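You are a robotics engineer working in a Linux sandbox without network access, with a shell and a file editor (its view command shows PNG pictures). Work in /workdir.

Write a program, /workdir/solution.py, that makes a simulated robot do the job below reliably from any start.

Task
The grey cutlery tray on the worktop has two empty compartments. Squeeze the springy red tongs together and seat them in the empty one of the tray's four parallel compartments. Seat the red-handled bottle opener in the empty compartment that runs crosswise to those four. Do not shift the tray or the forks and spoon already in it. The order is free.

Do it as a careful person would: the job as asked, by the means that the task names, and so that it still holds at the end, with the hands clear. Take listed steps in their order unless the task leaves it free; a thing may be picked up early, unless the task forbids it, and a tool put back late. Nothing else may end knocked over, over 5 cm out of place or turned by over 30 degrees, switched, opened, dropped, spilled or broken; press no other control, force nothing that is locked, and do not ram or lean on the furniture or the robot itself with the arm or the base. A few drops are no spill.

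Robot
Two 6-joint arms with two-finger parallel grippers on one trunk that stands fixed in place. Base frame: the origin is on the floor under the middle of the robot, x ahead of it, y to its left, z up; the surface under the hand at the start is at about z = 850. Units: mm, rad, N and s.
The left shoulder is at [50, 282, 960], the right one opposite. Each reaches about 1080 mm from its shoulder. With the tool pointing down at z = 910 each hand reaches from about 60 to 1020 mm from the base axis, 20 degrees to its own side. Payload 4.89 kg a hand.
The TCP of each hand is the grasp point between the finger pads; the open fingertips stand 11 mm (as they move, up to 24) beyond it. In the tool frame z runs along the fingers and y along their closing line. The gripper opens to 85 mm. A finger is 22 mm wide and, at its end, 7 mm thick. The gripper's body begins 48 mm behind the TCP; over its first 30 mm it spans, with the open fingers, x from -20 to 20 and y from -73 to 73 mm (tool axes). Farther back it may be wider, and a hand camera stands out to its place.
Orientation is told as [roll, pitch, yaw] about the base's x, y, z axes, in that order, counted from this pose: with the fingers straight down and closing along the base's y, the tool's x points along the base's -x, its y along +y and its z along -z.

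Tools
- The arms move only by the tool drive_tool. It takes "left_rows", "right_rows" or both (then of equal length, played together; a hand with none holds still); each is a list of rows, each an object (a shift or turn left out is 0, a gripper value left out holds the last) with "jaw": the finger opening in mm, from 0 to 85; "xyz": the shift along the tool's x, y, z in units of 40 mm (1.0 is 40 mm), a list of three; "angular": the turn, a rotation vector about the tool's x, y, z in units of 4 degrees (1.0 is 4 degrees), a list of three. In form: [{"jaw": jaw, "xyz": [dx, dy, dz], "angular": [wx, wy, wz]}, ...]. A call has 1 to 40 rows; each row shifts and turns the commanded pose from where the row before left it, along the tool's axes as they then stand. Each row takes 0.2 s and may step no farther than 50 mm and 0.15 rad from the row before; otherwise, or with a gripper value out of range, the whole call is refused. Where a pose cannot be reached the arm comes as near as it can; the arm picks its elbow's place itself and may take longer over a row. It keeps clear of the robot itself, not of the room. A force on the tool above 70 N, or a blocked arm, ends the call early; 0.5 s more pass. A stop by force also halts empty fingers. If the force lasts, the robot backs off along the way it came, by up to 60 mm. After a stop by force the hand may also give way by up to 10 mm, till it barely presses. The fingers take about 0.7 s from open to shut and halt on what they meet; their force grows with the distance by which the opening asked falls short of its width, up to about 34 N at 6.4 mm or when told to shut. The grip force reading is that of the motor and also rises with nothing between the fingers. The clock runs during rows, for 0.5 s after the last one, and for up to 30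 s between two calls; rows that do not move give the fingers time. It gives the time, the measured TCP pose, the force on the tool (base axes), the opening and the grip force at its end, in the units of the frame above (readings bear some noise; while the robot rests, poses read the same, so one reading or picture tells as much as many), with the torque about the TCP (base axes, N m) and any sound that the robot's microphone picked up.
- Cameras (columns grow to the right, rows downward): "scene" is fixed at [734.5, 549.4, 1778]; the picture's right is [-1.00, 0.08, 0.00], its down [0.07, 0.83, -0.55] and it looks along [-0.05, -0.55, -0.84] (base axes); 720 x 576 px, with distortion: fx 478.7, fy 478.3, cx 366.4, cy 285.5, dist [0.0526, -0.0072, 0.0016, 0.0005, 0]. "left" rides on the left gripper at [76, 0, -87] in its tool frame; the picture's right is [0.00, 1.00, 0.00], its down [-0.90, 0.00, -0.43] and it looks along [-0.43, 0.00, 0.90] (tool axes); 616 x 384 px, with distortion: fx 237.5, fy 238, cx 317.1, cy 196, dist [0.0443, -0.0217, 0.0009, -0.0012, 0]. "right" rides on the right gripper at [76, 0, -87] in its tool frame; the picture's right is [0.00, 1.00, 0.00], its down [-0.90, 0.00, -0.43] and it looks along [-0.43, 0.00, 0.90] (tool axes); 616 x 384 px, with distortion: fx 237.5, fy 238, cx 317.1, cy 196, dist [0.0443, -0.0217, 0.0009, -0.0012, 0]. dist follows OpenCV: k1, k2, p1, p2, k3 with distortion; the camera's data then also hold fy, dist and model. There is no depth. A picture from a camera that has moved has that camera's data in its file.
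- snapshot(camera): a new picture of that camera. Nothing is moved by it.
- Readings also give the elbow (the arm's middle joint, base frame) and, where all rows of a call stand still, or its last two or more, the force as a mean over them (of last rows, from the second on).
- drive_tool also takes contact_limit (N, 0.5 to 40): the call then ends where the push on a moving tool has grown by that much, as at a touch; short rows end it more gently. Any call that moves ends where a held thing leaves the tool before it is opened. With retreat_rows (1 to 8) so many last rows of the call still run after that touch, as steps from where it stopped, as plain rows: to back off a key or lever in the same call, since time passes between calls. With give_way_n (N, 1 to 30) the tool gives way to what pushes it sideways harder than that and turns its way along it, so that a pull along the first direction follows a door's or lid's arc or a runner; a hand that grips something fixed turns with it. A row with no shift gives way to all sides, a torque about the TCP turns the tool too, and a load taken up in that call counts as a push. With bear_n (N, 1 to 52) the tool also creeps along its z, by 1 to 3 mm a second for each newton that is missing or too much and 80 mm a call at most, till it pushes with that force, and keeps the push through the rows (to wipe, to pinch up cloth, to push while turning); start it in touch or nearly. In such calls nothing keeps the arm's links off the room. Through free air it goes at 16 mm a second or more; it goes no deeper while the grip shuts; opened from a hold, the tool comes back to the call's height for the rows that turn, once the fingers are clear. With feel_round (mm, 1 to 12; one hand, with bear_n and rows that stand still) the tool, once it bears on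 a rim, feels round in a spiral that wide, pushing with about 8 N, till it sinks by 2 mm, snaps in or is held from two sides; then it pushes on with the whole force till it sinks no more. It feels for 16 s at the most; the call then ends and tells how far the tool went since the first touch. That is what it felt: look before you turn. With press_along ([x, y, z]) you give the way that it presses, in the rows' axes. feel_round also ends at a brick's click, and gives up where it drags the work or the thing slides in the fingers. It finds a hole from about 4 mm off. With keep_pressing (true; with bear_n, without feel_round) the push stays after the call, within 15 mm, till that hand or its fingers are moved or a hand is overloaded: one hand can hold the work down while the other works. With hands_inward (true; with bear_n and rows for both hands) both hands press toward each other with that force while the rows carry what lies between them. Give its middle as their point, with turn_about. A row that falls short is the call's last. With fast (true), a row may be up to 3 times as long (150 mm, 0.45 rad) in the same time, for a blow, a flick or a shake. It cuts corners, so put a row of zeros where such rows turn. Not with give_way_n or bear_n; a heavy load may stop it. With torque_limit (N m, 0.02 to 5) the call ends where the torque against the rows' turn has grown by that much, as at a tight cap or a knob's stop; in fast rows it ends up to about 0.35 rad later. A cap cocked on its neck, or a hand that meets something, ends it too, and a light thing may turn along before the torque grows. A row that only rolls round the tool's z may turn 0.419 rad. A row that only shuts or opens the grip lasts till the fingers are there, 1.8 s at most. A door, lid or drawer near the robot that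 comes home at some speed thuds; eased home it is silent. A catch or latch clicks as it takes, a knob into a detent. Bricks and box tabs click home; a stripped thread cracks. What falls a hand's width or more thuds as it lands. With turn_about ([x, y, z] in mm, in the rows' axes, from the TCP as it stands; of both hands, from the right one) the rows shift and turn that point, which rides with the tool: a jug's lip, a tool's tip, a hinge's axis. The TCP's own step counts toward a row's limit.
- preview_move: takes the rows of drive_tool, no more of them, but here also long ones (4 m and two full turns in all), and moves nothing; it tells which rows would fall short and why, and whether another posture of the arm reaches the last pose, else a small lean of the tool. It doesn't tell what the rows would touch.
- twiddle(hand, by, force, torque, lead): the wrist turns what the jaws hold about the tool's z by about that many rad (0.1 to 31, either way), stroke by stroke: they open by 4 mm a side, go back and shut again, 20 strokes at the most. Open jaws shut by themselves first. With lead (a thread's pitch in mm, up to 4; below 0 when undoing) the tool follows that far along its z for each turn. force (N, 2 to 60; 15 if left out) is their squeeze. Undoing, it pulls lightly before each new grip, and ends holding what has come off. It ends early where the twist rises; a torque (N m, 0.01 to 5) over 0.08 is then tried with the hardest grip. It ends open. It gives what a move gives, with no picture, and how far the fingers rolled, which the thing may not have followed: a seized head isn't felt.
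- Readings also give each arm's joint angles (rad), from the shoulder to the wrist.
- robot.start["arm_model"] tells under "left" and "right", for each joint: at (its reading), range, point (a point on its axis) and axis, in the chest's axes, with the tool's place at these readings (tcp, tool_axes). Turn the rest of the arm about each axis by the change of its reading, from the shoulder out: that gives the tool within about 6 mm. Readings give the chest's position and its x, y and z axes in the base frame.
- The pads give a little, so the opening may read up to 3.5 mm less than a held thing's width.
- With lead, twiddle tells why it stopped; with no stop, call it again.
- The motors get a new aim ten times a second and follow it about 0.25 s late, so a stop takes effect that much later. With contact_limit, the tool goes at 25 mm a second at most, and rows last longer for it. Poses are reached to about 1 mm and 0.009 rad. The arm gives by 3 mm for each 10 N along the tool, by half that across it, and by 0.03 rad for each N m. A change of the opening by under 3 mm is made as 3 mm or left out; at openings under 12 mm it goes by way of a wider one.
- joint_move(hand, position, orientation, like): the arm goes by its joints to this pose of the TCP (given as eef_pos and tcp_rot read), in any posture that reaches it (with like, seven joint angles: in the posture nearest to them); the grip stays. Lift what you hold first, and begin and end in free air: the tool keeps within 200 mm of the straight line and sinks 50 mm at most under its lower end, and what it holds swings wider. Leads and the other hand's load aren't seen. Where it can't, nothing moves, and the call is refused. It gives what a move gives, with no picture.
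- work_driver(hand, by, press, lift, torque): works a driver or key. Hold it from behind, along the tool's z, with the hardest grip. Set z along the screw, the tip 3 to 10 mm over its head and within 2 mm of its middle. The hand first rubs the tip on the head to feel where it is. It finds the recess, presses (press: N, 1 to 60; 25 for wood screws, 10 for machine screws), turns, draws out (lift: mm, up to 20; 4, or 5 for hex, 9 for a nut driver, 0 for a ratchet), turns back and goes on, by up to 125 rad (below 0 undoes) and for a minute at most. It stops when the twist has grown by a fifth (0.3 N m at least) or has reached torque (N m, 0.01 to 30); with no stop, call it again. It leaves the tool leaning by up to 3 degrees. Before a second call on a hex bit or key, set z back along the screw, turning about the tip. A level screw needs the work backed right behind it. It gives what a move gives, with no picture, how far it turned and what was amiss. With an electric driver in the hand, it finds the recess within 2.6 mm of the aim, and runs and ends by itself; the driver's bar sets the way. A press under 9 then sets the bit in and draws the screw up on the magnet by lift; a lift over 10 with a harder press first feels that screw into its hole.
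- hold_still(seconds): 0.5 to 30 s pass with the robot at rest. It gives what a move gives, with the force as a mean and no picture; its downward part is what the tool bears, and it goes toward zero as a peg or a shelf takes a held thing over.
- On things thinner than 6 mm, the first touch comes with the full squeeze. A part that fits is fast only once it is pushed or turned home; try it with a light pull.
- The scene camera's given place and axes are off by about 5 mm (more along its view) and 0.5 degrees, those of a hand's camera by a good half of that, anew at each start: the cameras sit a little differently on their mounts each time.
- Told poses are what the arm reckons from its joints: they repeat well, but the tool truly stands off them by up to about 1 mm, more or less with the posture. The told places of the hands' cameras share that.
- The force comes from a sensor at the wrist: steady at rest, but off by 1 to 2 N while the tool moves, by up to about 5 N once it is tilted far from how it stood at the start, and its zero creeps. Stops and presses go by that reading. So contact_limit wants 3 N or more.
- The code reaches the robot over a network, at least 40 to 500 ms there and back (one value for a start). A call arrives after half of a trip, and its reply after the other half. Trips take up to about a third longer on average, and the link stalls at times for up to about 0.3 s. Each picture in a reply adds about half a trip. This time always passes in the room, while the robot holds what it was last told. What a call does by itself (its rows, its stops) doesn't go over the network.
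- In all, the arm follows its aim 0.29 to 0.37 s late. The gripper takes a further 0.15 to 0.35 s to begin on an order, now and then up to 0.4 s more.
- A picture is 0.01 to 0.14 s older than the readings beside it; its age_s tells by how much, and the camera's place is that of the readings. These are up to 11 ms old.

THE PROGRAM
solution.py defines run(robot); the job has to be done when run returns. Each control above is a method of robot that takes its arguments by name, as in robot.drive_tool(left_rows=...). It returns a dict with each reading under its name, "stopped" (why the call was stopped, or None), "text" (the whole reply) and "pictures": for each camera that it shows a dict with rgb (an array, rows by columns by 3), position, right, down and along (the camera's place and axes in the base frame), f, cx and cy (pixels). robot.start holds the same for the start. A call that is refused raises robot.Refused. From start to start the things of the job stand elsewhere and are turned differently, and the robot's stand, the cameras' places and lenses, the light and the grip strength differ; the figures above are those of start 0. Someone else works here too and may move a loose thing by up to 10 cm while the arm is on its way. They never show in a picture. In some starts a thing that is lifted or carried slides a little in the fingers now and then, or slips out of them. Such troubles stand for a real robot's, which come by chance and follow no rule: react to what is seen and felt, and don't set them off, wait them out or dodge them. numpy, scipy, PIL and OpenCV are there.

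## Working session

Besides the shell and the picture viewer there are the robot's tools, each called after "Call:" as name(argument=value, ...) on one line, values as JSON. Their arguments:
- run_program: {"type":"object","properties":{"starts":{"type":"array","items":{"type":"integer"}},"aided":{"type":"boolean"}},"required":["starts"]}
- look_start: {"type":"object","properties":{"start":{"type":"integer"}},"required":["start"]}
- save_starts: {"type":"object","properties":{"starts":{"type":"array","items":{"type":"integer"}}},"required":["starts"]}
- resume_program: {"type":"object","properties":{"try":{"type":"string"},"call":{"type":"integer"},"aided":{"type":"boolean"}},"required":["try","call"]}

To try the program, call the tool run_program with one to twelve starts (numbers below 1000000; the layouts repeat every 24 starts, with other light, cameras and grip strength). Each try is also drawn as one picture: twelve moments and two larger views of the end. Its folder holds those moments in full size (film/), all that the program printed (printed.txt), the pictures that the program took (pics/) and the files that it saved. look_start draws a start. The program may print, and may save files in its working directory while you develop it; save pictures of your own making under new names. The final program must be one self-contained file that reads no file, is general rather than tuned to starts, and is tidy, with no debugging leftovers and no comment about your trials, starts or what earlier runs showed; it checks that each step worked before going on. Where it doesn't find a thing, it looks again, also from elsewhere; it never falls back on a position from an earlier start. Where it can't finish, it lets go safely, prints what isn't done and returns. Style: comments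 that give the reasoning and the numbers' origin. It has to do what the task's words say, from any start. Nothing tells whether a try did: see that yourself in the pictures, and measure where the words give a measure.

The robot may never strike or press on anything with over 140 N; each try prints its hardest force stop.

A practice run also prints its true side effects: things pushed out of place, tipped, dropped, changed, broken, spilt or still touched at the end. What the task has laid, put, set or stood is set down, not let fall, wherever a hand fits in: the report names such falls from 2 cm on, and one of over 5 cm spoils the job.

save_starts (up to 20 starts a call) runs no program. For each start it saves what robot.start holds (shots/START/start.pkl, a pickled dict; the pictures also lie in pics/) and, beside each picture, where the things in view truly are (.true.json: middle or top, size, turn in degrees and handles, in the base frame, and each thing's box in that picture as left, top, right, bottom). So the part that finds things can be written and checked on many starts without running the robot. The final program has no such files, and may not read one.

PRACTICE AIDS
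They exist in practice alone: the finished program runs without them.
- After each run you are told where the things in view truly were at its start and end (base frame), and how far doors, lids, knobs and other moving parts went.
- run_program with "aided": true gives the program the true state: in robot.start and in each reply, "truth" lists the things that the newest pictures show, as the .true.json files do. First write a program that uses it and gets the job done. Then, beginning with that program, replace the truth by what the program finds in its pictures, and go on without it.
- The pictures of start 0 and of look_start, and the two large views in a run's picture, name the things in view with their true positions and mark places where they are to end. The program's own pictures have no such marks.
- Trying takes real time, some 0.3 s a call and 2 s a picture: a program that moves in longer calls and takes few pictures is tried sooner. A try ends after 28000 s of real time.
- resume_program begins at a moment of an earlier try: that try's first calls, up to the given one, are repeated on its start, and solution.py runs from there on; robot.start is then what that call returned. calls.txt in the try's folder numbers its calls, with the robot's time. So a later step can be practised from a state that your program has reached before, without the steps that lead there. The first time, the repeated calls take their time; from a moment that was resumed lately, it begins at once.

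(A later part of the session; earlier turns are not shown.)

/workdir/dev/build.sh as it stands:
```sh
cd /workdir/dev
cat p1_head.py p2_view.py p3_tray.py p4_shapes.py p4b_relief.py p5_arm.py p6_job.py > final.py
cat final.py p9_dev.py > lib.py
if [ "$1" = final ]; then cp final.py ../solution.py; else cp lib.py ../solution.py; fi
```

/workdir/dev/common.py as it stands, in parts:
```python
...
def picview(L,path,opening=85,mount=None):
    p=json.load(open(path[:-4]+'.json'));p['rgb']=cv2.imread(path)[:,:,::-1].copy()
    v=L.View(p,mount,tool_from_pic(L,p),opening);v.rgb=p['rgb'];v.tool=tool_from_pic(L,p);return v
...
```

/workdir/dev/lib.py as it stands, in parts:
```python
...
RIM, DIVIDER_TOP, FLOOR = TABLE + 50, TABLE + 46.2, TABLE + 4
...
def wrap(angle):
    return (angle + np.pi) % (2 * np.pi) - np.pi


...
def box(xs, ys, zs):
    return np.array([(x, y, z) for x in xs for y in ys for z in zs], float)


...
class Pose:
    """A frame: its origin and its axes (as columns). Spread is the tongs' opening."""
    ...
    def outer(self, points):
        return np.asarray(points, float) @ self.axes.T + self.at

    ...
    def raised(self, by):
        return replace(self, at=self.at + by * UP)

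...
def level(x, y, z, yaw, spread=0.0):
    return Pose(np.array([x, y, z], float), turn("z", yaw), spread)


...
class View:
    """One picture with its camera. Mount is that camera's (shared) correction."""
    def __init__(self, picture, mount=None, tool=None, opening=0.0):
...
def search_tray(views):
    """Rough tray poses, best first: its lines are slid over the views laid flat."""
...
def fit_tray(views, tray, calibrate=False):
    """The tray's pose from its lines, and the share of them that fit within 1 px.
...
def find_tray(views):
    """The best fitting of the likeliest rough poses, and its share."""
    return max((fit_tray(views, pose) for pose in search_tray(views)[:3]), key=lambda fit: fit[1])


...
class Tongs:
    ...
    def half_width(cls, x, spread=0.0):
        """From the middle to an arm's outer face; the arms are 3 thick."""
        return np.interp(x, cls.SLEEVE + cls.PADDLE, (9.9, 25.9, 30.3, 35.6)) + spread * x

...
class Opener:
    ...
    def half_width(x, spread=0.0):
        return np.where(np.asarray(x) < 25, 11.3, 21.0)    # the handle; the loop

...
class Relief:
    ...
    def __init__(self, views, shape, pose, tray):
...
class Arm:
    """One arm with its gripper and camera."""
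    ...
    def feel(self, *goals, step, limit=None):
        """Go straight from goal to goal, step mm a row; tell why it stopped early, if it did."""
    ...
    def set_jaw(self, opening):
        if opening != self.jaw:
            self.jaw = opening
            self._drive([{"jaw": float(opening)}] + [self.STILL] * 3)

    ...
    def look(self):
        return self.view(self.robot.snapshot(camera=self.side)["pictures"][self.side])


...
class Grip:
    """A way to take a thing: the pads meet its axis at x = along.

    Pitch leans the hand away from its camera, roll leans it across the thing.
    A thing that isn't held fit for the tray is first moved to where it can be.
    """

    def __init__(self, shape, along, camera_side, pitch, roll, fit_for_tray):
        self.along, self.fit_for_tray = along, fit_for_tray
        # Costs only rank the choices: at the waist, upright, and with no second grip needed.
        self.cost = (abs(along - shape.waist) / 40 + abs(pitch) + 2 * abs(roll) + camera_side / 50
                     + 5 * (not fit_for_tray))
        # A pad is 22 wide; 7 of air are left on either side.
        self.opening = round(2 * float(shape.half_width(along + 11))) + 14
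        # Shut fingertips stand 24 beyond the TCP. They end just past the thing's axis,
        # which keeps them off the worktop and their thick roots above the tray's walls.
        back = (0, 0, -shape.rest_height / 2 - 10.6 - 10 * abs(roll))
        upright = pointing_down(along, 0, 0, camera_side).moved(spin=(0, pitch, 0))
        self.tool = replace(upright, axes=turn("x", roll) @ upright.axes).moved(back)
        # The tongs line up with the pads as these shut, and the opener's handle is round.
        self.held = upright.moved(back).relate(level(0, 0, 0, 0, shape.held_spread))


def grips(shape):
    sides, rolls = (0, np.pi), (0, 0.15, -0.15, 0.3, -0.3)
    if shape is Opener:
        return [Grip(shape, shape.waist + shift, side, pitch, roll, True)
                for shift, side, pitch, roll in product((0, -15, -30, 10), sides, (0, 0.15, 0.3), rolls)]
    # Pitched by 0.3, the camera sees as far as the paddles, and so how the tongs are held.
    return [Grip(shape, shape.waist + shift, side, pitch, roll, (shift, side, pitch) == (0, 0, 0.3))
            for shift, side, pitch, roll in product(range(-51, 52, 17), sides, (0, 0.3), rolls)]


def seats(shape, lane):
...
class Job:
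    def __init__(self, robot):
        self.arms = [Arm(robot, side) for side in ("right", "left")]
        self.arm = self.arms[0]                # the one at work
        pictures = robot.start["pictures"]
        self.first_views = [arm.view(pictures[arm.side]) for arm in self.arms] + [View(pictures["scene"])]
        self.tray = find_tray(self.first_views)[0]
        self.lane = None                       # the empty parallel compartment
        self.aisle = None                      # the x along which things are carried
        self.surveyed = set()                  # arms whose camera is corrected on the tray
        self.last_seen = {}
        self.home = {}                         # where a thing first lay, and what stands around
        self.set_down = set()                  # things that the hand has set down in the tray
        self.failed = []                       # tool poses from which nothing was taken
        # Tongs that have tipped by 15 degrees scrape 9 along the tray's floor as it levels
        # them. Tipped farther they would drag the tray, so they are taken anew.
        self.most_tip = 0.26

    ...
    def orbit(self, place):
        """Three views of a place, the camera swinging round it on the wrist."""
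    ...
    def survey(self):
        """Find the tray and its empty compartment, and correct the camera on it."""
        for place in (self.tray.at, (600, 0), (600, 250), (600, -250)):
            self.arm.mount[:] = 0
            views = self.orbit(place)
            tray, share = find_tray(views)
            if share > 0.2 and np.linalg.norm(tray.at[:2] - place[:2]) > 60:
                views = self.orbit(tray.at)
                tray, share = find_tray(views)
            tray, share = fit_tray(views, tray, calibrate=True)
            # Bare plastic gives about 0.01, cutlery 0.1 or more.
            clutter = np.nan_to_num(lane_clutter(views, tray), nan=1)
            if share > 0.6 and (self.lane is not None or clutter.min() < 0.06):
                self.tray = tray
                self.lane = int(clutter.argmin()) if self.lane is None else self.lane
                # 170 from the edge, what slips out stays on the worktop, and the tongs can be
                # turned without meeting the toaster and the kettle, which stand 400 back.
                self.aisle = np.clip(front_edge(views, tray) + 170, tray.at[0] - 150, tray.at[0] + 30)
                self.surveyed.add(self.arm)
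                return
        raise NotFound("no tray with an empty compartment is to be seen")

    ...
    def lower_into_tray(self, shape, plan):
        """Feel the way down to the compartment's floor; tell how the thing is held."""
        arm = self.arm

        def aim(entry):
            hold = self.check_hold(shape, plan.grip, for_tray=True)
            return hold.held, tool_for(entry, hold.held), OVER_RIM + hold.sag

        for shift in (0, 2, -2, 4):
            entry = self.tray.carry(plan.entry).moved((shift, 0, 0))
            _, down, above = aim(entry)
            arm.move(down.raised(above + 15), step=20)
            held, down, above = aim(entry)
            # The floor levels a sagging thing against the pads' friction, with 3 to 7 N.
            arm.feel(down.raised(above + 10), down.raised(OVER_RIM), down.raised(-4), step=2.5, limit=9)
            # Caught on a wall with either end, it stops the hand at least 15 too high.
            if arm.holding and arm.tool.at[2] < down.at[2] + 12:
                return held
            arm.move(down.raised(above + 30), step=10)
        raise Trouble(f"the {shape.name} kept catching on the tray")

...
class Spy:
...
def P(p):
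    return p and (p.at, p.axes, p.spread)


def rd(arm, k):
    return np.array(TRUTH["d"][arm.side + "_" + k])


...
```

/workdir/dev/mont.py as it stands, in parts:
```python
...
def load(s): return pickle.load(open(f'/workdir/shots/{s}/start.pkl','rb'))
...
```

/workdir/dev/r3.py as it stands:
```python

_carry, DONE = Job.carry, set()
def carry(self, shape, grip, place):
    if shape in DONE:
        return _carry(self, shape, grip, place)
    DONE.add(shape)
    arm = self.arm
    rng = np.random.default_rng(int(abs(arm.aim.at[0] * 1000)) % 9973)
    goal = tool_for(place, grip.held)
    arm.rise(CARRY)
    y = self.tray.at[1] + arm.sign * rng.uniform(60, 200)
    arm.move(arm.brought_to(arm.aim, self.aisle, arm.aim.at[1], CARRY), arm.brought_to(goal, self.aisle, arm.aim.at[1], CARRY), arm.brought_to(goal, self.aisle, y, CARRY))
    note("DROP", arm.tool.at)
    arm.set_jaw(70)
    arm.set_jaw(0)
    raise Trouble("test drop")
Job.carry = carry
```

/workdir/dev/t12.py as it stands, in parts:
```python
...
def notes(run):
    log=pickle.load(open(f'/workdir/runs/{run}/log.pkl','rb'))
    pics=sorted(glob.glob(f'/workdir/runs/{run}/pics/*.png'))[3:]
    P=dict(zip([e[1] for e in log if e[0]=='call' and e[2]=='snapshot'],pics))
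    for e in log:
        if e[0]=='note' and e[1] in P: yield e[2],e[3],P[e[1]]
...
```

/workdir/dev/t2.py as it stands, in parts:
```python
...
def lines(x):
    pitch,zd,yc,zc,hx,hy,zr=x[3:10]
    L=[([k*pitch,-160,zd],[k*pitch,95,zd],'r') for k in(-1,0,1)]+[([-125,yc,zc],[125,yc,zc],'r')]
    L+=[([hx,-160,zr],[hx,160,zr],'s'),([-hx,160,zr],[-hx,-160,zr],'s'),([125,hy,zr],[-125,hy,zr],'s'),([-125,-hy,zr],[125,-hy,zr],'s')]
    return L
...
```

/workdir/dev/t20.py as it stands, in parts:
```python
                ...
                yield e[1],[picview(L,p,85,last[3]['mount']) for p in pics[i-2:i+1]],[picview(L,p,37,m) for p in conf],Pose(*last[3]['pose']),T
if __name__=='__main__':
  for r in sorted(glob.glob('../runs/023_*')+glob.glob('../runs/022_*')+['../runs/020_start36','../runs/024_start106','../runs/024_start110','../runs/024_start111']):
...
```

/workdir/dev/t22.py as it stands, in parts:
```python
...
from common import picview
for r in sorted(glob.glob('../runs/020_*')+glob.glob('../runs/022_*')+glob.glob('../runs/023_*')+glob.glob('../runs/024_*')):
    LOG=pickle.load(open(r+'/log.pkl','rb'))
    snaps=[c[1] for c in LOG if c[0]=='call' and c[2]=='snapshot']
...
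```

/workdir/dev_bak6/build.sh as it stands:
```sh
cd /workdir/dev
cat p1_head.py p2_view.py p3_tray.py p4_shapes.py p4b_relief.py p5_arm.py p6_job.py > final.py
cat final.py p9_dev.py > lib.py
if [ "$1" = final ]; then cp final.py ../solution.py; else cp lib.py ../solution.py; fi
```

```bash
cd /workdir/dev; cat common.py; cat > t30.py <<'E'
import lib as L, glob, sys
from lib import *
from common import picview
r='../runs/036_start134'
pics=sorted(glob.glob(r+'/pics/*.png'))
V0=[picview(L,p,85,np.zeros(6)) if 'scene' not in p else None for p in pics[:3]]
true=level(760,30,0,np.radians(-90))
ims=[]
for k in (3,6):
    V=[picview(L,p,85,np.zeros(6)) for p in pics[k:k+3]]
    print(pics[k:k+3],[v.origin.round() for v in V])
    for p in search_tray(V)[:5]+[true]:
        q,s=fit_tray(V,p)
        print(p.at[:2].round(),np.degrees(p.yaw).round(),'->',q.at[:2].round(1),np.degrees(q.yaw).round(1),round(s,3))
    ims.append(np.hstack([cv2.imread(p) for p in pics[k:k+3]]))
cv2.imwrite('m0.png',np.vstack(ims))
E
python3 t30.py
```

```text
import pickle,json,numpy as np,cv2,time
from scipy.spatial.transform import Rotation
from t4 import truth
from tile import tile
np.set_printoptions(precision=2,suppress=True,linewidth=200)
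R0=np.diag([-1.,1,-1])
def start_views(L,s):
    d=pickle.load(open(f'/workdir/shots/{s}/start.pkl','rb'));V={}
    for h in('left','right'):
        tool=L.Pose(np.array(d[h+'_eef_pos']),Rotation.from_euler('xyz',d[h+'_tcp_rot']).as_matrix()@R0)
        V[h]=L.View(d['pictures'][h],None,tool,d[h+'_grip_width']);V[h].rgb=d['pictures'][h]['rgb']
    V['scene']=L.View(d['pictures']['scene']);V['scene'].rgb=d['pictures']['scene']['rgb']
    return V
def tool_from_pic(L,p):
    A=np.array([p['right'],p['down'],p['along']]);M=np.array([[0,1,0],[-.9027,0,-.4304],[-.4304,0,.9027]])
    R=A.T@M;return L.Pose(np.array(p['position'])-R@[76,0,-87.3],R)
def picview(L,path,opening=85,mount=None):
    p=json.load(open(path[:-4]+'.json'));p['rgb']=cv2.imread(path)[:,:,::-1].copy()
    v=L.View(p,mount,tool_from_pic(L,p),opening);v.rgb=p['rgb'];v.tool=tool_from_pic(L,p);return v
STARTS=list(range(26))+[48,49]
def true_pose(L,t):
    p=L.level(*t['centre'],np.radians(t['yaw']))
    return p.moved((-126.5,-16.5,0)) if t['name']=='tongs' else p
def draw(L,v,shape,pose,sc=2):
    im=cv2.resize(v.rgb[:,:,::-1],None,fx=sc,fy=sc,interpolation=cv2.INTER_CUBIC)
    cs,_=cv2.findContours(cv2.resize((v.clear<.5).astype(np.uint8),None,fx=sc,fy=sc),cv2.RETR_LIST,cv2.CHAIN_APPROX_SIMPLE);cv2.drawContours(im,cs,-1,(255,200,0),1)
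    if pose is not None:
      for p in shape.parts(pose.spread):
        q=(v.project(pose.outer(p))+.5)*sc-.5;cv2.polylines(im,[cv2.convexHull((np.clip(q,-5e3,5e3)*16).astype(np.int32))],True,(0,255,0),1,cv2.LINE_AA,4)
    return im
['../runs/036_start134/pics/006_right.png', '../runs/036_start134/pics/008_right.png', '../runs/036_start134/pics/011_right.png'] [array([ 708.,   90., 1207.]), array([ 673.,   -8., 1207.]), array([ 768.,  -49., 1207.])]
[761.  30.] -90.0 -> [761.3  30.9] -90.4 0.44
[689.  30.] 90.0 -> [689.7  31.5] 89.6 0.521
[762.  30.] -96.0 -> [761.3  30.9] -90.5 0.428
[725.  66.] 180.0 -> [726.   65.4] 179.7 0.24
[762.  30.] 84.0 -> [761.   30.9] 89.6 0.373
[760.  30.] -90.0 -> [761.3  30.9] -90.4 0.44
['../runs/036_start134/pics/014_right.png', '../runs/036_start134/pics/017_right.png', '../runs/036_start134/pics/019_right.png'] [array([ 717.,  -40., 1207.]), array([ 620.,   -2., 1206.]), array([ 651.,   97., 1207.])]
[761.  30.] -90.0 -> [761.5  30.4] -90.4 0.458
[689.  30.] 90.0 -> [690.4  31. ] 89.6 0.528
[762.  33.] -96.0 -> [761.5  30.5] -90.5 0.464
[725.  66.] 180.0 -> [725.9  65.5] 179.9 0.233
[725.  -6.] 0.0 -> [725.8  -5.3] -0.3 0.253
[760.  30.] -90.0 -> [761.5  30.4] -90.4 0.458
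```

View /workdir/dev/m0.png

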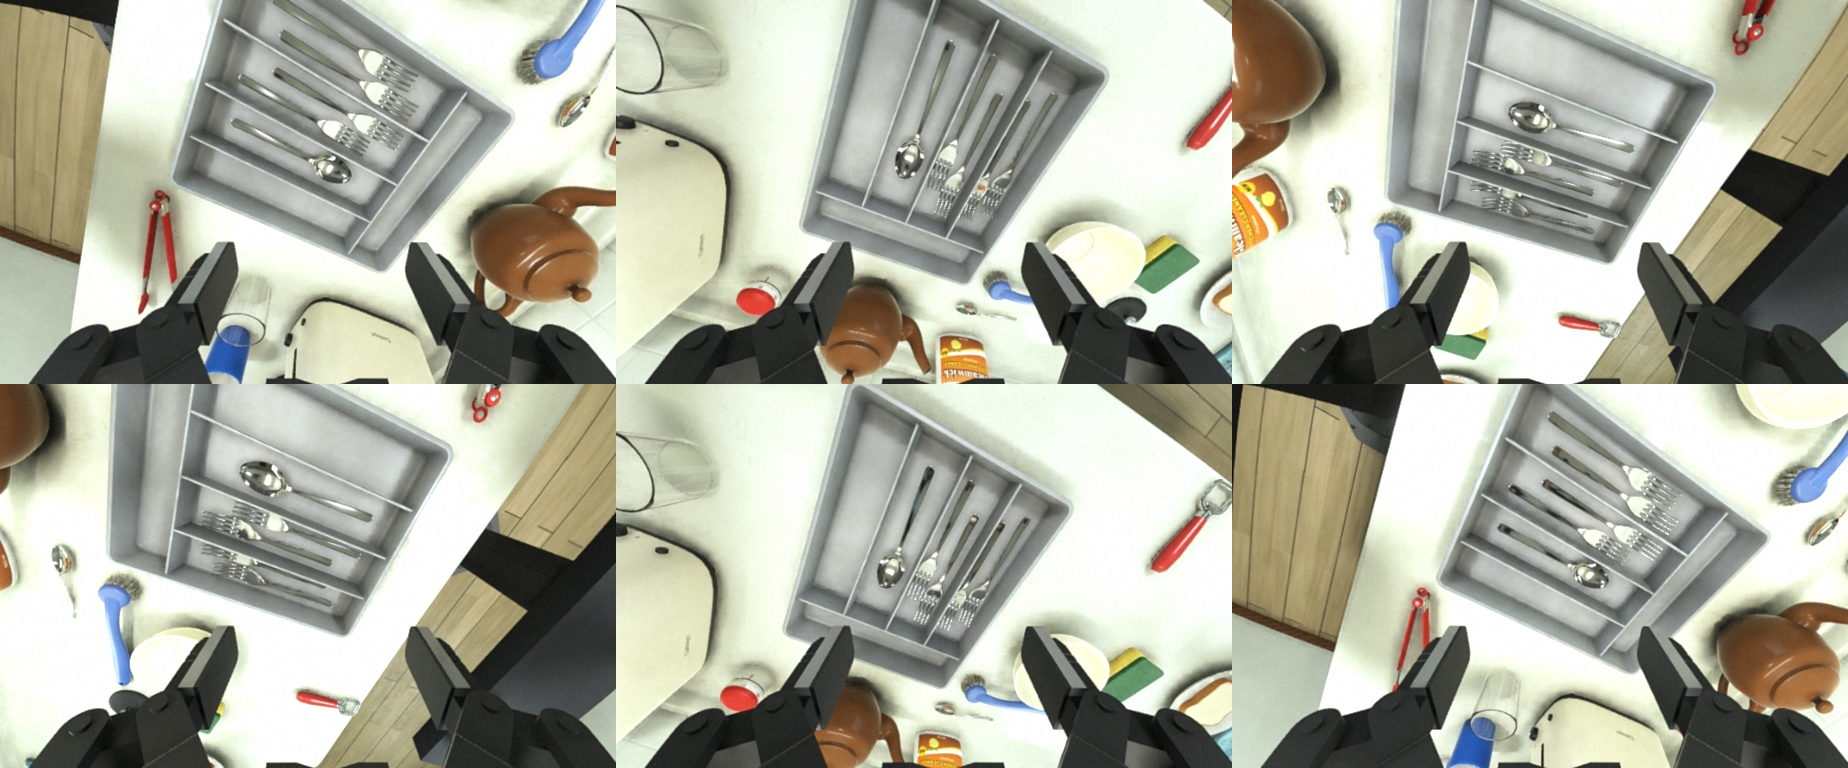

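```bash
cd /workdir/dev; nproc; cat > t31.py <<'E'
import lib as L, glob, sys, re
from lib import *
from common import picview
from multiprocessing import Pool
def surveys(r):
    LOG=pickle.load(open(r+'/log.pkl','rb'))
    snaps=[c[1] for c in LOG if c[0]=='call' and c[2]=='snapshot']
    pics=sorted(p for p in glob.glob(r+'/pics/*.png') if not p.split('/')[-1].startswith('000'))
    for e in LOG:
        if e[0]=='note' and e[2]=='survey':
            i=snaps.index(e[1]); yield r,pics[i-2:i+1],Pose(*e[3]['tray'])
def one(a):
    r,pics,tray=a
    m=np.zeros(6); V=[picview(L,p,85,m) for p in pics]
    out=[]
    for k,p in enumerate(search_tray(V)[:3]):
        m[:]=0; _,s0=fit_tray(V,p); q,s=fit_tray(V,p,calibrate=True)
        same=np.linalg.norm(q.at-tray.at)<15 and abs(wrap(q.yaw-tray.yaw))<.1
        out.append(f"{'*' if same else ' '}{s0:.2f}/{s:.2f}")
    return r[8:]+' '+pics[0][-9:-4]+' '+' '.join(out)
if __name__=='__main__':
    jobs=[a for r in sorted(glob.glob('../runs/024_*')+glob.glob('../runs/031_*')+glob.glob('../runs/036_*')) for a in surveys(r)]
    with Pool(4) as P: res=P.map(one,jobs)
    for a,b in zip(res[::2],res[1::2]): print(a,' | ',b[13:])
E
time python3 t31.py
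```

```text
2
024_start100 right *0.48/1.00  0.45/0.87 *0.51/1.00  |  _left *0.41/0.96  0.28/0.74 *0.29/0.95
024_start101 right *0.39/0.99  0.30/0.77 *0.38/0.99  |  _left *0.70/0.99  0.55/0.77 *0.70/0.99
024_start102 right *0.59/0.99  0.44/0.77 *0.59/0.99  |  _left *0.76/0.98  0.62/0.76  0.29/0.38
024_start103 right *0.68/0.99  0.55/0.89 *0.57/0.99  |  _left *0.38/0.96  0.32/0.74 *0.34/0.96
024_start104 right *0.57/1.00  0.40/0.78 *0.34/1.00  |  _left *0.37/0.99  0.27/0.77 *0.37/0.99
024_start105 right *0.47/0.99  0.38/0.77  0.24/0.38  |  _left *0.41/0.99  0.32/0.76  0.17/0.43
024_start106 right *0.35/0.98  0.29/0.76 *0.33/0.98  |  _left *0.67/0.93  0.54/0.73 *0.27/0.27
024_start107 right *0.46/0.99  0.40/0.77  0.28/0.45  |  _left *0.41/0.99  0.31/0.78 *0.33/0.99
024_start108 right *0.55/0.96  0.43/0.68  0.41/0.48  |  _left *0.45/0.98  0.36/0.79 *0.31/0.98
024_start109 right *0.68/1.00  0.60/0.86 *0.28/1.00  |  _left *0.69/0.99  0.60/0.86 *0.69/0.99
024_start110 right *0.57/0.99  0.47/0.89  0.31/0.41  |  _left *0.74/0.97  0.59/0.76 *0.74/0.97
024_start111 right *0.73/1.00  0.65/0.87  0.35/0.40  |  _left *0.87/0.95  0.65/0.73 *0.87/0.95
031_start112 right *0.46/0.99  0.35/0.88 *0.31/0.99  |  _left *0.51/0.98  0.38/0.75  0.27/0.46
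031_start113 right *0.37/0.99  0.28/0.77 *0.38/0.99  |  _left *0.48/0.98  0.39/0.77 *0.39/0.99
031_start114 right *0.59/0.99  0.46/0.76  0.31/0.48  |  _left *0.41/0.97  0.31/0.75 *0.35/0.97
031_start115 right *0.65/1.00  0.51/0.77 *0.65/1.00  |  _left *0.48/0.99  0.42/0.77 *0.47/0.99
031_start116 right *0.63/0.99  0.50/0.88 *0.64/0.99  |  _left *0.59/1.00  0.52/0.83 *0.38/0.65
031_start117 right *0.56/0.98  0.42/0.76  0.25/0.37  |  _left *0.53/0.99  0.39/0.78 *0.50/0.99
031_start118 right *0.60/0.99  0.53/0.80  0.32/0.43  |  _left *0.54/0.96  0.43/0.74 *0.50/0.94
031_start119 right *0.47/0.99  0.39/0.77 *0.47/0.99  |  _left *0.34/0.99  0.27/0.77 *0.25/0.99
031_start120 right *0.66/0.99  0.55/0.78 *0.66/0.99  |  _left *0.63/1.00  0.49/0.78 *0.63/1.00
031_start121 right *0.58/0.99  0.41/0.77  0.30/0.45  |  _left *0.49/0.99  0.35/0.77  0.36/0.47
031_start122 right *0.59/0.98  0.48/0.76 *0.59/0.98  |  _left *0.59/0.97  0.45/0.75  0.27/0.41
031_start123 right *0.63/0.99  0.51/0.76 *0.63/0.99  |  _left *0.61/0.99  0.47/0.78 *0.61/0.99
036_start124 right *0.89/0.99  0.68/0.77 *0.89/0.99  |  _left *0.55/0.98  0.39/0.76 *0.55/0.98
036_start125 right *0.54/0.99  0.43/0.77  0.30/0.46  |  _left *0.57/0.96  0.44/0.74 *0.57/0.96
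036_start126 right *0.42/0.99  0.32/0.77  0.23/0.43  |  _left *0.49/0.98  0.35/0.76 *0.36/0.98
036_start127 right *0.39/0.99  0.25/0.77 *0.37/0.99  |  _left *0.74/0.97  0.58/0.75 *0.74/0.97
036_start128 right *0.54/0.98  0.39/0.76  0.37/0.46  |  _left *0.66/0.93  0.50/0.71  0.29/0.34
036_start129 right *0.74/0.99  0.60/0.78  0.30/0.37  |  _left *0.73/0.99  0.53/0.77  0.27/0.39
036_start130 right *0.97/1.00  0.85/0.89  0.44/0.44  |  _left *0.50/0.99  0.44/0.78  0.30/0.43
036_start131 right *0.43/0.99  0.39/0.78 *0.44/0.99  |  _left *0.61/0.95  0.50/0.74 *0.29/0.65
036_start132 right *0.59/0.99  0.50/0.67 *0.54/0.93  |  _left *0.58/0.99  0.45/0.77 *0.39/0.96
036_start133 right *0.63/1.00  0.59/0.86 *0.63/1.00  |  _left *0.83/0.99  0.78/0.82 *0.83/0.99
036_start134 right  0.46/1.00 *0.53/0.85  0.46/1.00  |  _left *0.59/0.98  0.46/0.76 *0.57/0.98
036_start135 right *0.59/0.99  0.48/0.76 *0.56/0.99  |  _left *0.76/0.98  0.54/0.76  0.33/0.39
real	1m22.618s
user	2m40.642s
sys	0m2.889s
```

```bash
cd /workdir/dev; cat > ed.py <<'E'
def edit(f, pairs):
    s=open(f).read()
    for a,b in pairs:
        assert s.count(a)==1,(f,s.count(a),a)
        s=s.replace(a,b)
    open(f,'w').write(s)
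E
python3 - <<'E'
from ed import edit
edit('p3_tray.py',[
('''    """The best fitting of the likeliest rough poses, and its share."""
    return max((fit_tray(views, pose) for pose in search_tray(views)[:3]), key=lambda fit: fit[1])
''','''    """The tray's pose and its share in views of one camera, whose mount is corrected on it.

    Turned end for end, with rim and crosswise divider swapped, the tray still meets most
    of its own lines. So the rough poses are compared only once each is fitted in full.
    """
    mount, fits = views[0].mount, []
    mount[:] = 0
    for pose in search_tray(views)[:3]:
        mount[:] = 0
        fits.append((*fit_tray(views, pose, calibrate=True), mount.copy()))
    tray, share, mount[:] = max(fits, key=lambda fit: fit[1])
    return tray, share
''')])
edit('p6_job.py',[
('''        self.tray = find_tray(self.first_views)[0]
''','''        self.tray = search_tray(self.first_views)[0]
'''),
('''            self.arm.mount[:] = 0
            views = self.orbit(place)
''','''            views = self.orbit(place)
'''),
('''            tray, share = fit_tray(views, tray, calibrate=True)
''',''),
])
E
sh build.sh; cat > t32.py <<'E'
import lib as L, glob
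from lib import *
from common import picview, start_views
import json
from multiprocessing import Pool
def one(r):
    LOG=pickle.load(open(r+'/log.pkl','rb'))
    tray=[Pose(*e[3]['tray']) for e in LOG if e[0]=='note' and e[2]=='survey'][-1]
    V=[picview(L,r+f'/pics/000_{h}.png',85) for h in ('right','left')]
    p=json.load(open(r+'/pics/000_scene.json'));p['rgb']=cv2.imread(r+'/pics/000_scene.png')[:,:,::-1].copy()
    q=search_tray(V+[View(p)])[0]
    return f"{r[-3:]}:{np.linalg.norm(q.at-tray.at):.0f}/{np.degrees(wrap(q.yaw-tray.yaw)):.0f}"
if __name__=='__main__':
    with Pool(2) as P: print(*P.map(one,sorted(glob.glob('../runs/024_*')+glob.glob('../runs/031_*')+glob.glob('../runs/036_*'))))
    pics=sorted(glob.glob('../runs/036_start134/pics/*.png'))
    for k in (3,6):
        m=np.zeros(6);V=[picview(L,p,85,m) for p in pics[k:k+3]]
        q,s=find_tray(V);print(q.at,np.degrees(q.yaw),s,m)
E
python3 t32.py
```

```text
100:12/1 101:7/1 102:9/0 103:14/0 104:15/-0 105:3/0 106:12/0 107:2/-0 108:5/1 109:1/-0 110:5/-0 111:2/1 112:8/-0 113:4/-0 114:5/-0 115:6/1 116:12/2 117:3/1 118:13/-0 119:10/1 120:2/-1 121:4/-0 122:5/0 123:2/1 124:3/0 125:4/-1 126:10/0 127:8/0 128:4/-0 129:11/-0 130:13/0 131:7/1 132:6/0 133:14/-0 134:10/1 135:10/0
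[760.04  28.88   0.  ] -90.31476452538794 0.985632183908046 [-1.52 -2.34  1.58 -0.   -0.   -0.  ]
[760.02  28.57   0.  ] -90.31613884767499 0.9956647398843931 [-1.83 -2.24  1.62 -0.   -0.   -0.  ]
```

```bash
cd /workdir; for f in runs/*/notes.txt; do awk -v f=${f:5:13} '/sight bot/{last=$0; if(p){print f, "  after:", substr($0,1,130); p=0}} /plan /{plan=$0} /stop None.*held t/ && last!="" && plan~/ (-10|-25|-40|0).00 \[/{print f, "before:", substr(last,1,75); print f, "  slip:", substr($0,1,50), substr(plan,index(plan,"plan"),62); p=1}' $f; done
```

```text
020_start36/n before: 79 t199 sight bot [517.3 220.1 861.5][0.0 0.0 -123.6] 1.00 T[516.0, 222.0, 
020_start36/n   slip: 86 t224 stop None [523.6 230.3 1019.9] stopped in  plan left -10.00 [-10.0 0.0 16.4][180.0 0.0 0.0] 37 room 75.72
020_start36/n   after: 94 t238 sight bot [631.7 187.8 861.5][0.0 0.0 -75.4] 0.96 T[632.0, 189.0, 862.0] -74.0 0
022_start45/n before: 76 t177 sight bot [415.7 445.0 861.5][0.0 0.0 101.3] 0.98 T[416.0, 445.0, 8
022_start45/n   slip: 83 t201 stop None [417.5 433.8 995.0] stopped in r plan left -10.00 [-10.0 0.0 16.4][180.0 0.0 0.0] 37 room 168.1
022_start45/n   after: 91 t214 sight bot [427.5 440.9 861.5][0.0 0.0 108.1] 0.98 T[429.0, 441.0, 861.0] 107.0 18
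022_start46/n before: 82 t207 sight bot [599.3 272.9 861.5][0.0 0.0 -95.0] 1.00 T[598.0, 273.0, 8
022_start46/n   slip: 89 t232 stop None [599.9 284.4 1020.4] stopped in  plan left -10.00 [-10.0 0.0 16.4][180.0 0.0 0.0] 37 room 45.65
022_start46/n   after: 97 t246 sight bot [528.2 304.9 861.5][0.0 0.0 -148.7] 0.99 T[526.0, 306.0, 861.0] -150.0 18
022_start46/n before: 103 t259 sight bot [528.3 305.4 861.5][0.0 0.0 -149.1] 1.00 T[526.0, 306.0,
022_start46/n   slip: 110 t280 stop None [537.7 311.3 1019.1] stopped in plan left -10.00 [-10.0 0.0 16.4][180.0 0.0 0.0] 37 room 101.1
022_start46/n   after: 118 t296 sight bot [525.7 299.8 861.5][0.0 0.0 -155.9] 1.00 T[523.0, 301.0, 861.0] -157.0 18
024_start110/ before: 56 t144 sight bot [532.1 363.7 861.5][0.0 0.0 -179.6] 1.00 
024_start110/   slip: 63 t166 stop None [545.4 364.2 1021.2] stopped in  plan left -10.00 [-12.4 0.0 16.2][180.0 -8.6 0.0] 37 room 135.
024_start110/   after: 71 t182 sight bot [518.9 359.1 861.5][0.0 0.0 177.4] 1.00 
024_start110/ before: 71 t182 sight bot [518.9 359.1 861.5][0.0 0.0 177.4] 1.00 
024_start110/   slip: 78 t205 stop None [533.5 358.6 1020.0] stopped in  plan left -10.00 [-14.8 0.0 15.6][180.0 -17.2 0.0] 37 room 102
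024_start110/   after: 86 t222 sight bot [496.9 358.4 861.5][0.0 0.0 152.9] 1.00 
024_start110/ before: 86 t222 sight bot [496.9 358.4 861.5][0.0 0.0 152.9] 1.00 
024_start110/   slip: 94 t248 stop None [610.3 351.4 1020.2] stopped in  plan left -10.00 [-14.8 0.0 15.6][180.0 -17.2 0.0] 37 room 92.
024_start110/   after: 102 t264 sight bot [635.0 379.8 861.5][0.0 0.0 113.0] 0.99 
024_start111/ before: 77 t194 sight bot [561.4 362.7 861.5][0.0 0.0 170.5] 1.00 
024_start111/   slip: 84 t215 stop None [573.0 360.8 1019.5] stopped in  plan left -10.00 [-10.0 0.0 16.4][180.0 0.0 0.0] 37 room 73.21
024_start111/   after: 92 t230 sight bot [590.7 394.3 861.5][0.0 0.0 111.2] 0.97 
036_start124/ before: 76 t194 sight bot [639.6 486.5 861.5][0.0 0.0 -7.3] 0.99 
036_start124/   slip: 83 t214 stop None [628.4 488.4 951.3] stopped in r plan left -10.00 [-10.0 -0.0 16.4][180.0 0.0 180.0] 37 lift 95
036_start124/   after: 91 t230 sight bot [637.3 455.3 861.5][0.0 0.0 -60.7] 0.97 
```

```bash
cd /workdir/dev; cat > r6.py <<'E'

def run(robot):
    robot = Spy(robot)
    arm = Arm(robot, "left")
    def tell(tag):
        t = [t for t in robot.snapshot(camera="left")["truth"] if t["name"] == "bottle opener"]
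        print(tag, arm.tool.at, arm.opening, rd(arm, "gripper_force"), [(x["centre"], x["yaw"], x["tilt"]) for x in t])
    arm.set_jaw(JAW)
    tell("shut")
    s = arm.feel(arm.aim.raised(HEIGHT - arm.aim.at[2]), step=STEP)
    tell(str(s)[:50])
    if not s:
        s = arm.feel(replace(arm.aim, at=arm.aim.at + (-40, -80, 0)), step=20)
        tell(str(s)[:50])
    arm.feel(arm.aim.raised(80), step=36)
    tell("end")
E
(cat lib.py r6.py; echo "JAW, HEIGHT, STEP = 0, 950, 36") > ../solution.py; sed -n 79,86p ../runs/036_start124/calls.txt
```

```text
79 203.5 s snapshot
80 210.1 s drive_tool
81 210.2 s snapshot
82 212.4 s drive_tool
83 214.0 s drive_tool
84 216.0 s drive_tool
85 218.6 s drive_tool
86 221.7 s drive_tool
```

Call:
resume_program(try="036_start124", call=81, aided=true)

```text
start 124: the program ran to its end; ended at 216 s after 6 calls; force stops 0; side effects: bottle opener was dropped, not set down; picture: runs/037_start124/film.png
truly, at the start (base frame, mm): tongs middle [566.0, -392.0, 865.0], turned -55.0 degrees; cutlery tray top [738.0, -79.0, 854.0], turned -8.0 degrees; bottle opener middle [639.0, 488.0, 862.0], turned -7.0 degrees; cutlery tray top [662.0, 105.0, 854.0], turned -8.0 degrees; tumbler middle [765.0, -290.0, 896.0], turned -90.0 degrees; fork middle [615.0, -79.0, 865.0], turned 82.0 degrees; fork middle [521.0, -59.0, 865.0], turned 82.0 degrees; cereal bowl middle [810.0, 320.0, 884.0], turned -90.0 degrees; fork middle [552.0, -41.0, 865.0], turned 82.0 degrees; spoon middle [668.0, -80.0, 863.0], turned 84.0 degrees; cutlery tray middle [642.0, -31.0, 875.0], turned -8.0 degrees; fork middle [592.0, -39.0, 865.0], turned 82.0 degrees; mug middle [775.0, -460.0, 897.0], turned -110.0 degrees; sponge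 middle [780.0, 480.0, 866.0]; toaster cancel button middle [875.0, -290.0, 888.0], slid to -0.0 (shut 0.0, open 2.0); toaster browning dial middle [871.0, -350.0, 888.0], turned to 100.0 degrees (shut 0.0, open 250.0)
truly, at the end (base frame, mm): tongs middle [749.0, -81.0, 869.0], turned -103.0 degrees; cutlery tray top [738.0, -79.0, 854.0], turned -8.0 degrees; bottle opener middle [662.0, 493.0, 862.0], turned -11.0 degrees; cutlery tray top [662.0, 105.0, 854.0], turned -8.0 degrees; sponge middle [780.0, 480.0, 866.0]; cereal bowl middle [810.0, 320.0, 884.0], turned -90.0 degrees; slice of bread middle [759.0, 710.0, 863.0]; side plate middle [760.0, 710.0, 860.0], turned -90.0 degrees; sink plug middle [910.0, 530.0, 863.0], turned -90.0 degrees; top left drawer middle [692.0, 378.0, 689.0], slid to 0.0 (shut 0.0, open 400.0); mug middle [775.0, -460.0, 897.0], turned -110.0 degrees; dish brush middle [935.0, 340.0, 870.0], turned -87.0 degrees; mug middle [780.0, -640.0, 897.0], turned -75.0 degrees; tumbler middle [765.0, -290.0, 896.0], turned -90.0 degrees; tea bag middle [960.0, 710.0, 854.0], turned -90.0 degrees
truly, parts that move: toaster cancel button slides from 0 (shut) to 2 (open) mm: -0 at the start, -0 to -0 on the way, -0 at the end; toaster browning dial turns from 0 (shut) to 250 (open) degrees: 100 at the start, 100 to 100 on the way, 100 at the end; top right drawer slides from 0 (shut) to 400 (open) mm: 0 at the start, 0 to 0 on the way, 0 at the end; toaster lever slides from 0 (shut) to 76 (open) mm: -0 at the start, -0 to -0 on the way, -0 at the end; top left drawer slides from 0 (shut) to 400 (open) mm: 0 at the start, 0 to 0 on the way, 0 at the end
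shut [628.5 488.4 879.8] 20.5 24.2 [([639.0, 487.0, 862.0], -7.0, 0)]
stopped in row 4 (left hand): the held thing left  [628.5 488.6 949.8] 0.0 19.4 [([662.0, 493.0, 862.0], -11.0, 0)]
end [ 628.2  488.4 1029.9] 0.0 19.4 [([662.0, 493.0, 862.0], -11.0, 0)]
```

```bash
cd /workdir/dev; cat > t33.py <<'E'
import glob,re,numpy as np
from lib import *
dz={'t':[], 'b':[]}; zs={'t':[], 'b':[]}
for f in sorted(glob.glob('../runs/02[0-4]_*/notes.txt')+glob.glob('../runs/03[16]_*/notes.txt')):
    k=None; held=''
    for l in open(f):
        w=l.split()
        if w[2]=='sight': k=w[3][0]
        if w[2]=='held': held=w[4]
        if w[2]=='lowered': dz[k].append((float(w[4]),f[8:20],held))
        if w[2]=='seated':
            n=[float(x) for x in re.findall(r'-?\d+\.\d+',l)]
            p=Pose(np.array(n[:3]),Rotation.from_euler('xyz',n[3:6],degrees=True).as_matrix())
            sh=Tongs if k=='t' else Opener
            zs[k].append((round(p.outer(box(sh.ends,(0,),(0,)))[:,2].max()-FLOOR-sh.rest_height,1),f[8:20]))
for k in 'tb':
    print(k,len(dz[k]),np.percentile([d[0] for d in dz[k]],[5,50,90]),sorted(dz[k])[-9:])
    print(k,len(zs[k]),np.percentile([d[0] for d in zs[k]],[5,50,90]),[(float(a),b) for a,b in sorted(zs[k])[-10:]])
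E
python3 t33.py
```

```text
t 59 [-0.157  1.24   3.53 ] [(3.21, '036_start132', '7.50'), (3.31, '020_start36/', '31.50'), (3.41, '036_start124', '7.50'), (4.01, '022_start44/', '5.00'), (5.21, '022_start45/', '10.50'), (5.41, '020_start41/', '-7.00'), (7.11, '022_start43/', '0.00'), (7.81, '036_start134', '-0.50'), (10.81, '036_start134', '-1.00')]
t 114 [4.72 6.4  8.17] [(8.2, '024_start107'), (8.4, '031_start115'), (8.5, '036_start129'), (9.1, '031_start117'), (9.9, '031_start117'), (11.4, '024_start111'), (13.3, '024_start111'), (13.9, '022_start40/'), (15.1, '022_start40/'), (19.7, '036_start134')]
b 59 [-0.47  0.65  1.96] [(1.78, '036_start134', '-0.50'), (1.85, '023_start15/', ''), (1.88, '024_start102', '-1.00'), (2.28, '036_start126', '0.50'), (2.38, '031_start114', '-0.50'), (2.55, '020_start37/', '4.00'), (2.81, '031_start113', '-1.00'), (2.95, '023_start9/n', '0.00'), (3.35, '023_start1/n', '0.50')]
b 60 [-4. -4. -4.] [(-4.0, '036_start126'), (-4.0, '036_start127'), (-4.0, '036_start128'), (-4.0, '036_start129'), (-4.0, '036_start130'), (-4.0, '036_start131'), (-4.0, '036_start132'), (-4.0, '036_start133'), (-4.0, '036_start134'), (-4.0, '036_start135')]
```

```bash
cd /workdir; for r in 022_start43 024_start111 022_start40; do echo $r; grep -n -A8 -B3 -m1 "lowered" runs/$r/notes.txt | cut -c1-150; done
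```

```text
022_start43
17-48 t115 held -2.50 0.00 0.99 T[830.0, 100.0, 998.0] -6.0 0
18-50 t117 held -2.50 0.00 1.00 T[793.0, 100.0, 936.0] -6.0 0
19-51 t124 stop 9 [762.3 100.2 893.4] stopped in row 32 (right hand): the forc [0.4 0.7 0.1]
20:51 t124 lowered dz 7.11 [776.1 -4.0] 99.50
21-53 t130 stop 3 [762.0 96.9 891.2] stopped in row 10 (right hand): the forc [1.3 0.4 0.6]
22-54 t132 jaw 36 36.00 0.10 [0.2 0.7 0.1]
23-63 t152 sight ton [667.3 82.8 876.3][0.4 0.5 8.4]s-0.038 0.95 T[791.0, 112.0, 869.0] 6.0 0
24-63 t152 tray 3 True [776.8 -3.5] 99.46 776.00 -4.00 875.00
25-63 t152 seated [103.1 93.8 876.3][0.4 0.5 -91.1]s-0.038
26-71 t174 survey left [776.8 -2.2] 99.75 3 626.82 [2.7 2.2 -2.6] [-0.372 0.216 0.102]
27-77 t187 sight bot [511.9 295.2 861.5][0.0 0.0 -61.8] 0.99 T[511.0, 294.0, 862.0] -62.0 0
28-77 t187 tray 3 True [778.5 -1.3] 99.91 776.00 -4.00 875.00
024_start111
16-46 t113 tray 1 True [710.9 -19.7] -89.87 None
17-47 t113 held 0.50 32.50 0.96 
18-49 t115 held 0.25 32.00 0.96 
19:51 t131 lowered dz 0.31 [710.9 -19.7] -89.87
20-54 t138 jaw 36 36.50 2.20 [0.4 -0.4 -1.8]
21-63 t158 sight ton [544.9 -119.9 882.0][-0.5 1.9 -0.8]s-0.023 0.95 
22-63 t158 tray 3 True [706.9 -19.7] -90.65 None
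23-63 t158 seated [102.0 -160.8 882.0][-0.5 1.9 89.9]s-0.023
24-71 t180 survey left [706.6 -19.9] -90.64 3 576.63 [0.4 1.5 1.1] [-0.212 -0.033 -0.002]
25-77 t194 sight bot [561.4 362.7 861.5][0.0 0.0 170.5] 1.00 
26-77 t194 tray 3 True [708.3 -19.7] -90.68 None
27-77 t194 plan left -10.00 [-10.0 0.0 16.4][180.0 0.0 0.0] 37 room 73.21 [-30.0 138.0 865.5][0.0 0.0 0.0]
022_start40
10-26 t68 tray 1 True [710.6 -19.3] -90.03 710.00 -20.00 875.00
11-27 t68 held 0.25 20.00 0.99 T[718.0, -129.0, 1046.0] -16.0 24
12-29 t72 held 0.00 19.50 0.99 T[677.0, -123.0, 985.0] -16.0 24
13:31 t85 lowered dz -2.09 [710.6 -19.3] -90.03
14-34 t92 jaw 36 36.40 2.00 [0.3 -0.5 -0.8]
15-43 t115 sight ton [549.1 -120.0 883.7][-0.4 2.4 -0.3]s-0.022 0.97 T[675.0, -109.0, 874.0] -1.0 2
16-43 t115 tray 3 True [710.8 -18.6] -90.16 710.00 -19.00 875.00
17-43 t115 seated [101.9 -161.5 883.7][-0.4 2.4 89.8]s-0.022
18-51 t139 survey left [710.4 -18.8] -90.19 3 560.44 [-0.8 0.4 1.4] [0.255 0.107 0.038]
19-57 t154 sight bot [562.2 213.4 861.5][0.0 0.0 161.1] 1.00 T[562.0, 213.0, 862.0] 161.0 0
20-57 t154 tray 3 True [710.1 -18.7] -90.33 710.00 -19.00 875.00
21-57 t154 plan left -10.00 [-10.0 0.0 16.4][180.0 0.0 0.0] 37 room 21.72 [-30.0 138.0 865.5][0.0 0.0 0.0]
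```

```bash
cd /workdir/dev; python3 - <<'E'
from ed import edit
edit('p6_job.py',[
('''    def __init__(self, shape, along, camera_side, pitch, roll, fit_for_tray):
''','''    def __init__(self, shape, along, camera_side, pitch, roll, air, fit_for_tray):
'''),
('''        # Costs only rank the choices: at the waist, upright, and with no second grip needed.
        self.cost = (abs(along - shape.waist) / 40 + abs(pitch) + 2 * abs(roll) + camera_side / 50
                     + 5 * (not fit_for_tray))
        # A pad is 22 wide; 7 of air are left on either side.
        self.opening = round(2 * float(shape.half_width(along + 11))) + 14
''','''        # Costs only rank the choices: at the waist, upright, well open, no second grip needed.
        self.cost = (abs(along - shape.waist) / 40 + abs(pitch) + 2 * abs(roll) + camera_side / 50
                     + 10 / air + 5 * (not fit_for_tray))
        self.opening = round(2 * float(shape.half_width(along + 11) + air))     # a pad is 22 wide
'''),
('''    Pitch leans the hand away from its camera, roll leans it across the thing.
''','''    Pitch leans the hand away from its camera, roll leans it across the thing, and air
    is left between it and either pad on the way down.
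'''),
('''    sides, rolls = (0, np.pi), (0, 0.15, -0.15, 0.3, -0.3)
    if shape is Opener:
        return [Grip(shape, shape.waist + shift, side, pitch, roll, True)
                for shift, side, pitch, roll in product((0, -15, -30, 10), sides, (0, 0.15, 0.3), rolls)]
    # Pitched by 0.3, the camera sees as far as the paddles, and so how the tongs are held.
    return [Grip(shape, shape.waist + shift, side, pitch, roll, (shift, side, pitch) == (0, 0, 0.3))
            for shift, side, pitch, roll in product(range(-51, 52, 17), sides, (0, 0.3), rolls)]
''','''    sides, rolls = (0, np.pi), (0, 0.15, -0.15, 0.3, -0.3)
    airs = (7, 3.5)                            # with less, the fingers fit between the tray's walls
    if shape is Opener:
        ways = product(shape.waist + np.array([0, -15, -30, 10]), sides, (0, 0.15, 0.3), rolls, airs)
        return [Grip(shape, *way, True) for way in ways]
    # Pitched by 0.3, the camera sees as far as the paddles, and so how the tongs are held.
    ways = product(shape.waist + np.arange(-51, 52, 17), sides, (0, 0.3), rolls, airs)
    return [Grip(shape, *way, way[:3] == (shape.waist, 0, 0.3)) for way in ways]
'''),
('''            # Caught on a wall with either end, it stops the hand at least 15 too high.
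            if arm.holding and arm.tool.at[2] < down.at[2] + 12:
''','''            # Caught on a wall with either end, it stops the hand higher than a sag explains.
            if arm.holding and arm.tool.at[2] < down.at[2] + 7.5:
'''),
])
E
sh build.sh; python3 - <<'E'
from lib import *
import time
print(len(grips(Tongs)),len(grips(Opener)),sorted({(g.along,g.opening) for g in grips(Tongs)}),sorted({(g.along,g.opening) for g in grips(Opener)}))
E
for s in 0 1; do echo; cut -c1-160 ../runs/023_start$s/notes.txt | sed -n 7,24p; done
```

```text
280 240 [(np.float64(47.0), 36), (np.float64(47.0), 43), (np.float64(64.0), 40), (np.float64(64.0), 47), (np.float64(81.0), 44), (np.float64(81.0), 51), (np.float64(98.0), 47), (np.float64(98.0), 54), (np.float64(115.0), 51), (np.float64(115.0), 58), (np.float64(132.0), 55), (np.float64(132.0), 62), (np.float64(149.0), 59), (np.float64(149.0), 66)] [(np.float64(-40.0), 30), (np.float64(-40.0), 37), (np.float64(-25.0), 30), (np.float64(-25.0), 37), (np.float64(-10.0), 30), (np.float64(-10.0), 37), (np.float64(0.0), 30), (np.float64(0.0), 37)]

20 t52 jaw 0 12.80 34.00 [-0.2 0.5 2.8]
23 t64 DROP [627.9 -105.0 1019.8]
25 t69 jaw 0 0.00 27.30 [-0.7 -0.2 0.9]
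25 t69 TROUBLE put_in_tray test drop
33 t84 sight ton [489.7 -55.1 912.7][-0.3 0.4 -25.7]s-0.001 0.98 T[609.0, -97.0, 909.0] -26.0 0
39 t97 sight ton [489.6 -54.9 913.4][0.5 0.5 -25.7]s-0.001 0.99 T[609.0, -97.0, 909.0] -26.0 0
39 t97 tray 3 True [773.8 -31.3] 79.13 773.00 -32.00 875.00
39 t97 plan right 98.00 [92.2 -2.8 18.5][-171.0 -17.0 -2.6] 54 room 8.62 [102.0 93.0 869.0][0.0 0.0 -90.0]s-0.033
42 t108 confirm [0.487 -0.458] -0.01
44 t114 confirm [5.3 -0.8] 0.02
45 t117 jaw 0 26.00 33.00 [-1.6 -2.6 3.2]
47 t119 held -4.00 33.00 0.96 T[598.0, -103.0, 982.0] -28.0 34
49 t122 held 1.50 -5.50 0.68 T[644.0, -104.0, 1063.0] -34.0 56
51 t126 tray 1 False [773.8 -31.3] 79.13 789.00 35.00 875.00
51 t126 TROUBLE put_in_tray the tray was no longer where seen
52 t126 held 1.00 -6.00 0.67 T[827.0, 44.0, 1044.0] -32.0 55
54 t135 held 0.25 -6.00 0.66 T[613.0, 60.0, 1043.0] 142.0 56
56 t144 stop 14 [648.7 -423.4 1016.9] stopped in row 22 (right hand): the forc [-0.3 -0.4 -1.8]

21 t58 jaw 0 12.80 20.80 [0.2 1.2 2.2]
23 t63 DROP [577.0 -148.4 1019.3]
25 t68 jaw 0 0.00 16.10 [-0.500 0.300 0.200]
25 t68 TROUBLE put_in_tray test drop
33 t83 sight ton [435.9 -124.3 923.4][-26.3 8.9 -10.6]s-0.003 0.99 T[558.0, -135.0, 897.0] -11.0 28
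39 t97 sight ton [435.8 -124.1 923.0][-26.4 8.9 -10.6]s-0.003 0.98 T[558.0, -135.0, 897.0] -11.0 28
39 t97 tray 3 True [611.9 -34.7] 86.59 610.00 -35.00 875.00
39 t97 plan right 98.00 [92.2 -2.8 18.5][-171.0 -17.0 -2.6] 54 room 9.17 [102.0 93.0 869.0][0.0 0.0 -90.0]s-0.033
42 t109 confirm [-0.068 -0.310] -0.20
44 t116 confirm [0.7 -0.1] 0.12
45 t118 jaw 0 26.20 20.30 [-1.5 -1.9 7.1]
47 t120 held -0.25 29.00 0.98 T[551.0, -151.0, 979.0] -26.0 40
49 t123 held 0.00 39.00 0.95 T[602.0, -143.0, 1056.0] -18.0 38
51 t126 tray 1 False [611.9 -34.7] 86.59 588.00 -38.00 875.00
51 t126 TROUBLE put_in_tray the tray was no longer where seen
52 t126 held 0.50 38.50 0.95 T[683.0, 65.0, 1080.0] -4.0 38
54 t133 held -2.00 38.50 0.97 T[553.0, 53.0, 1079.0] -158.0 38
57 t152 stop 14 [736.5 -266.1 885.5] stopped in row 23 (right hand): the forc [-0.2 -0.4 1.3]
```

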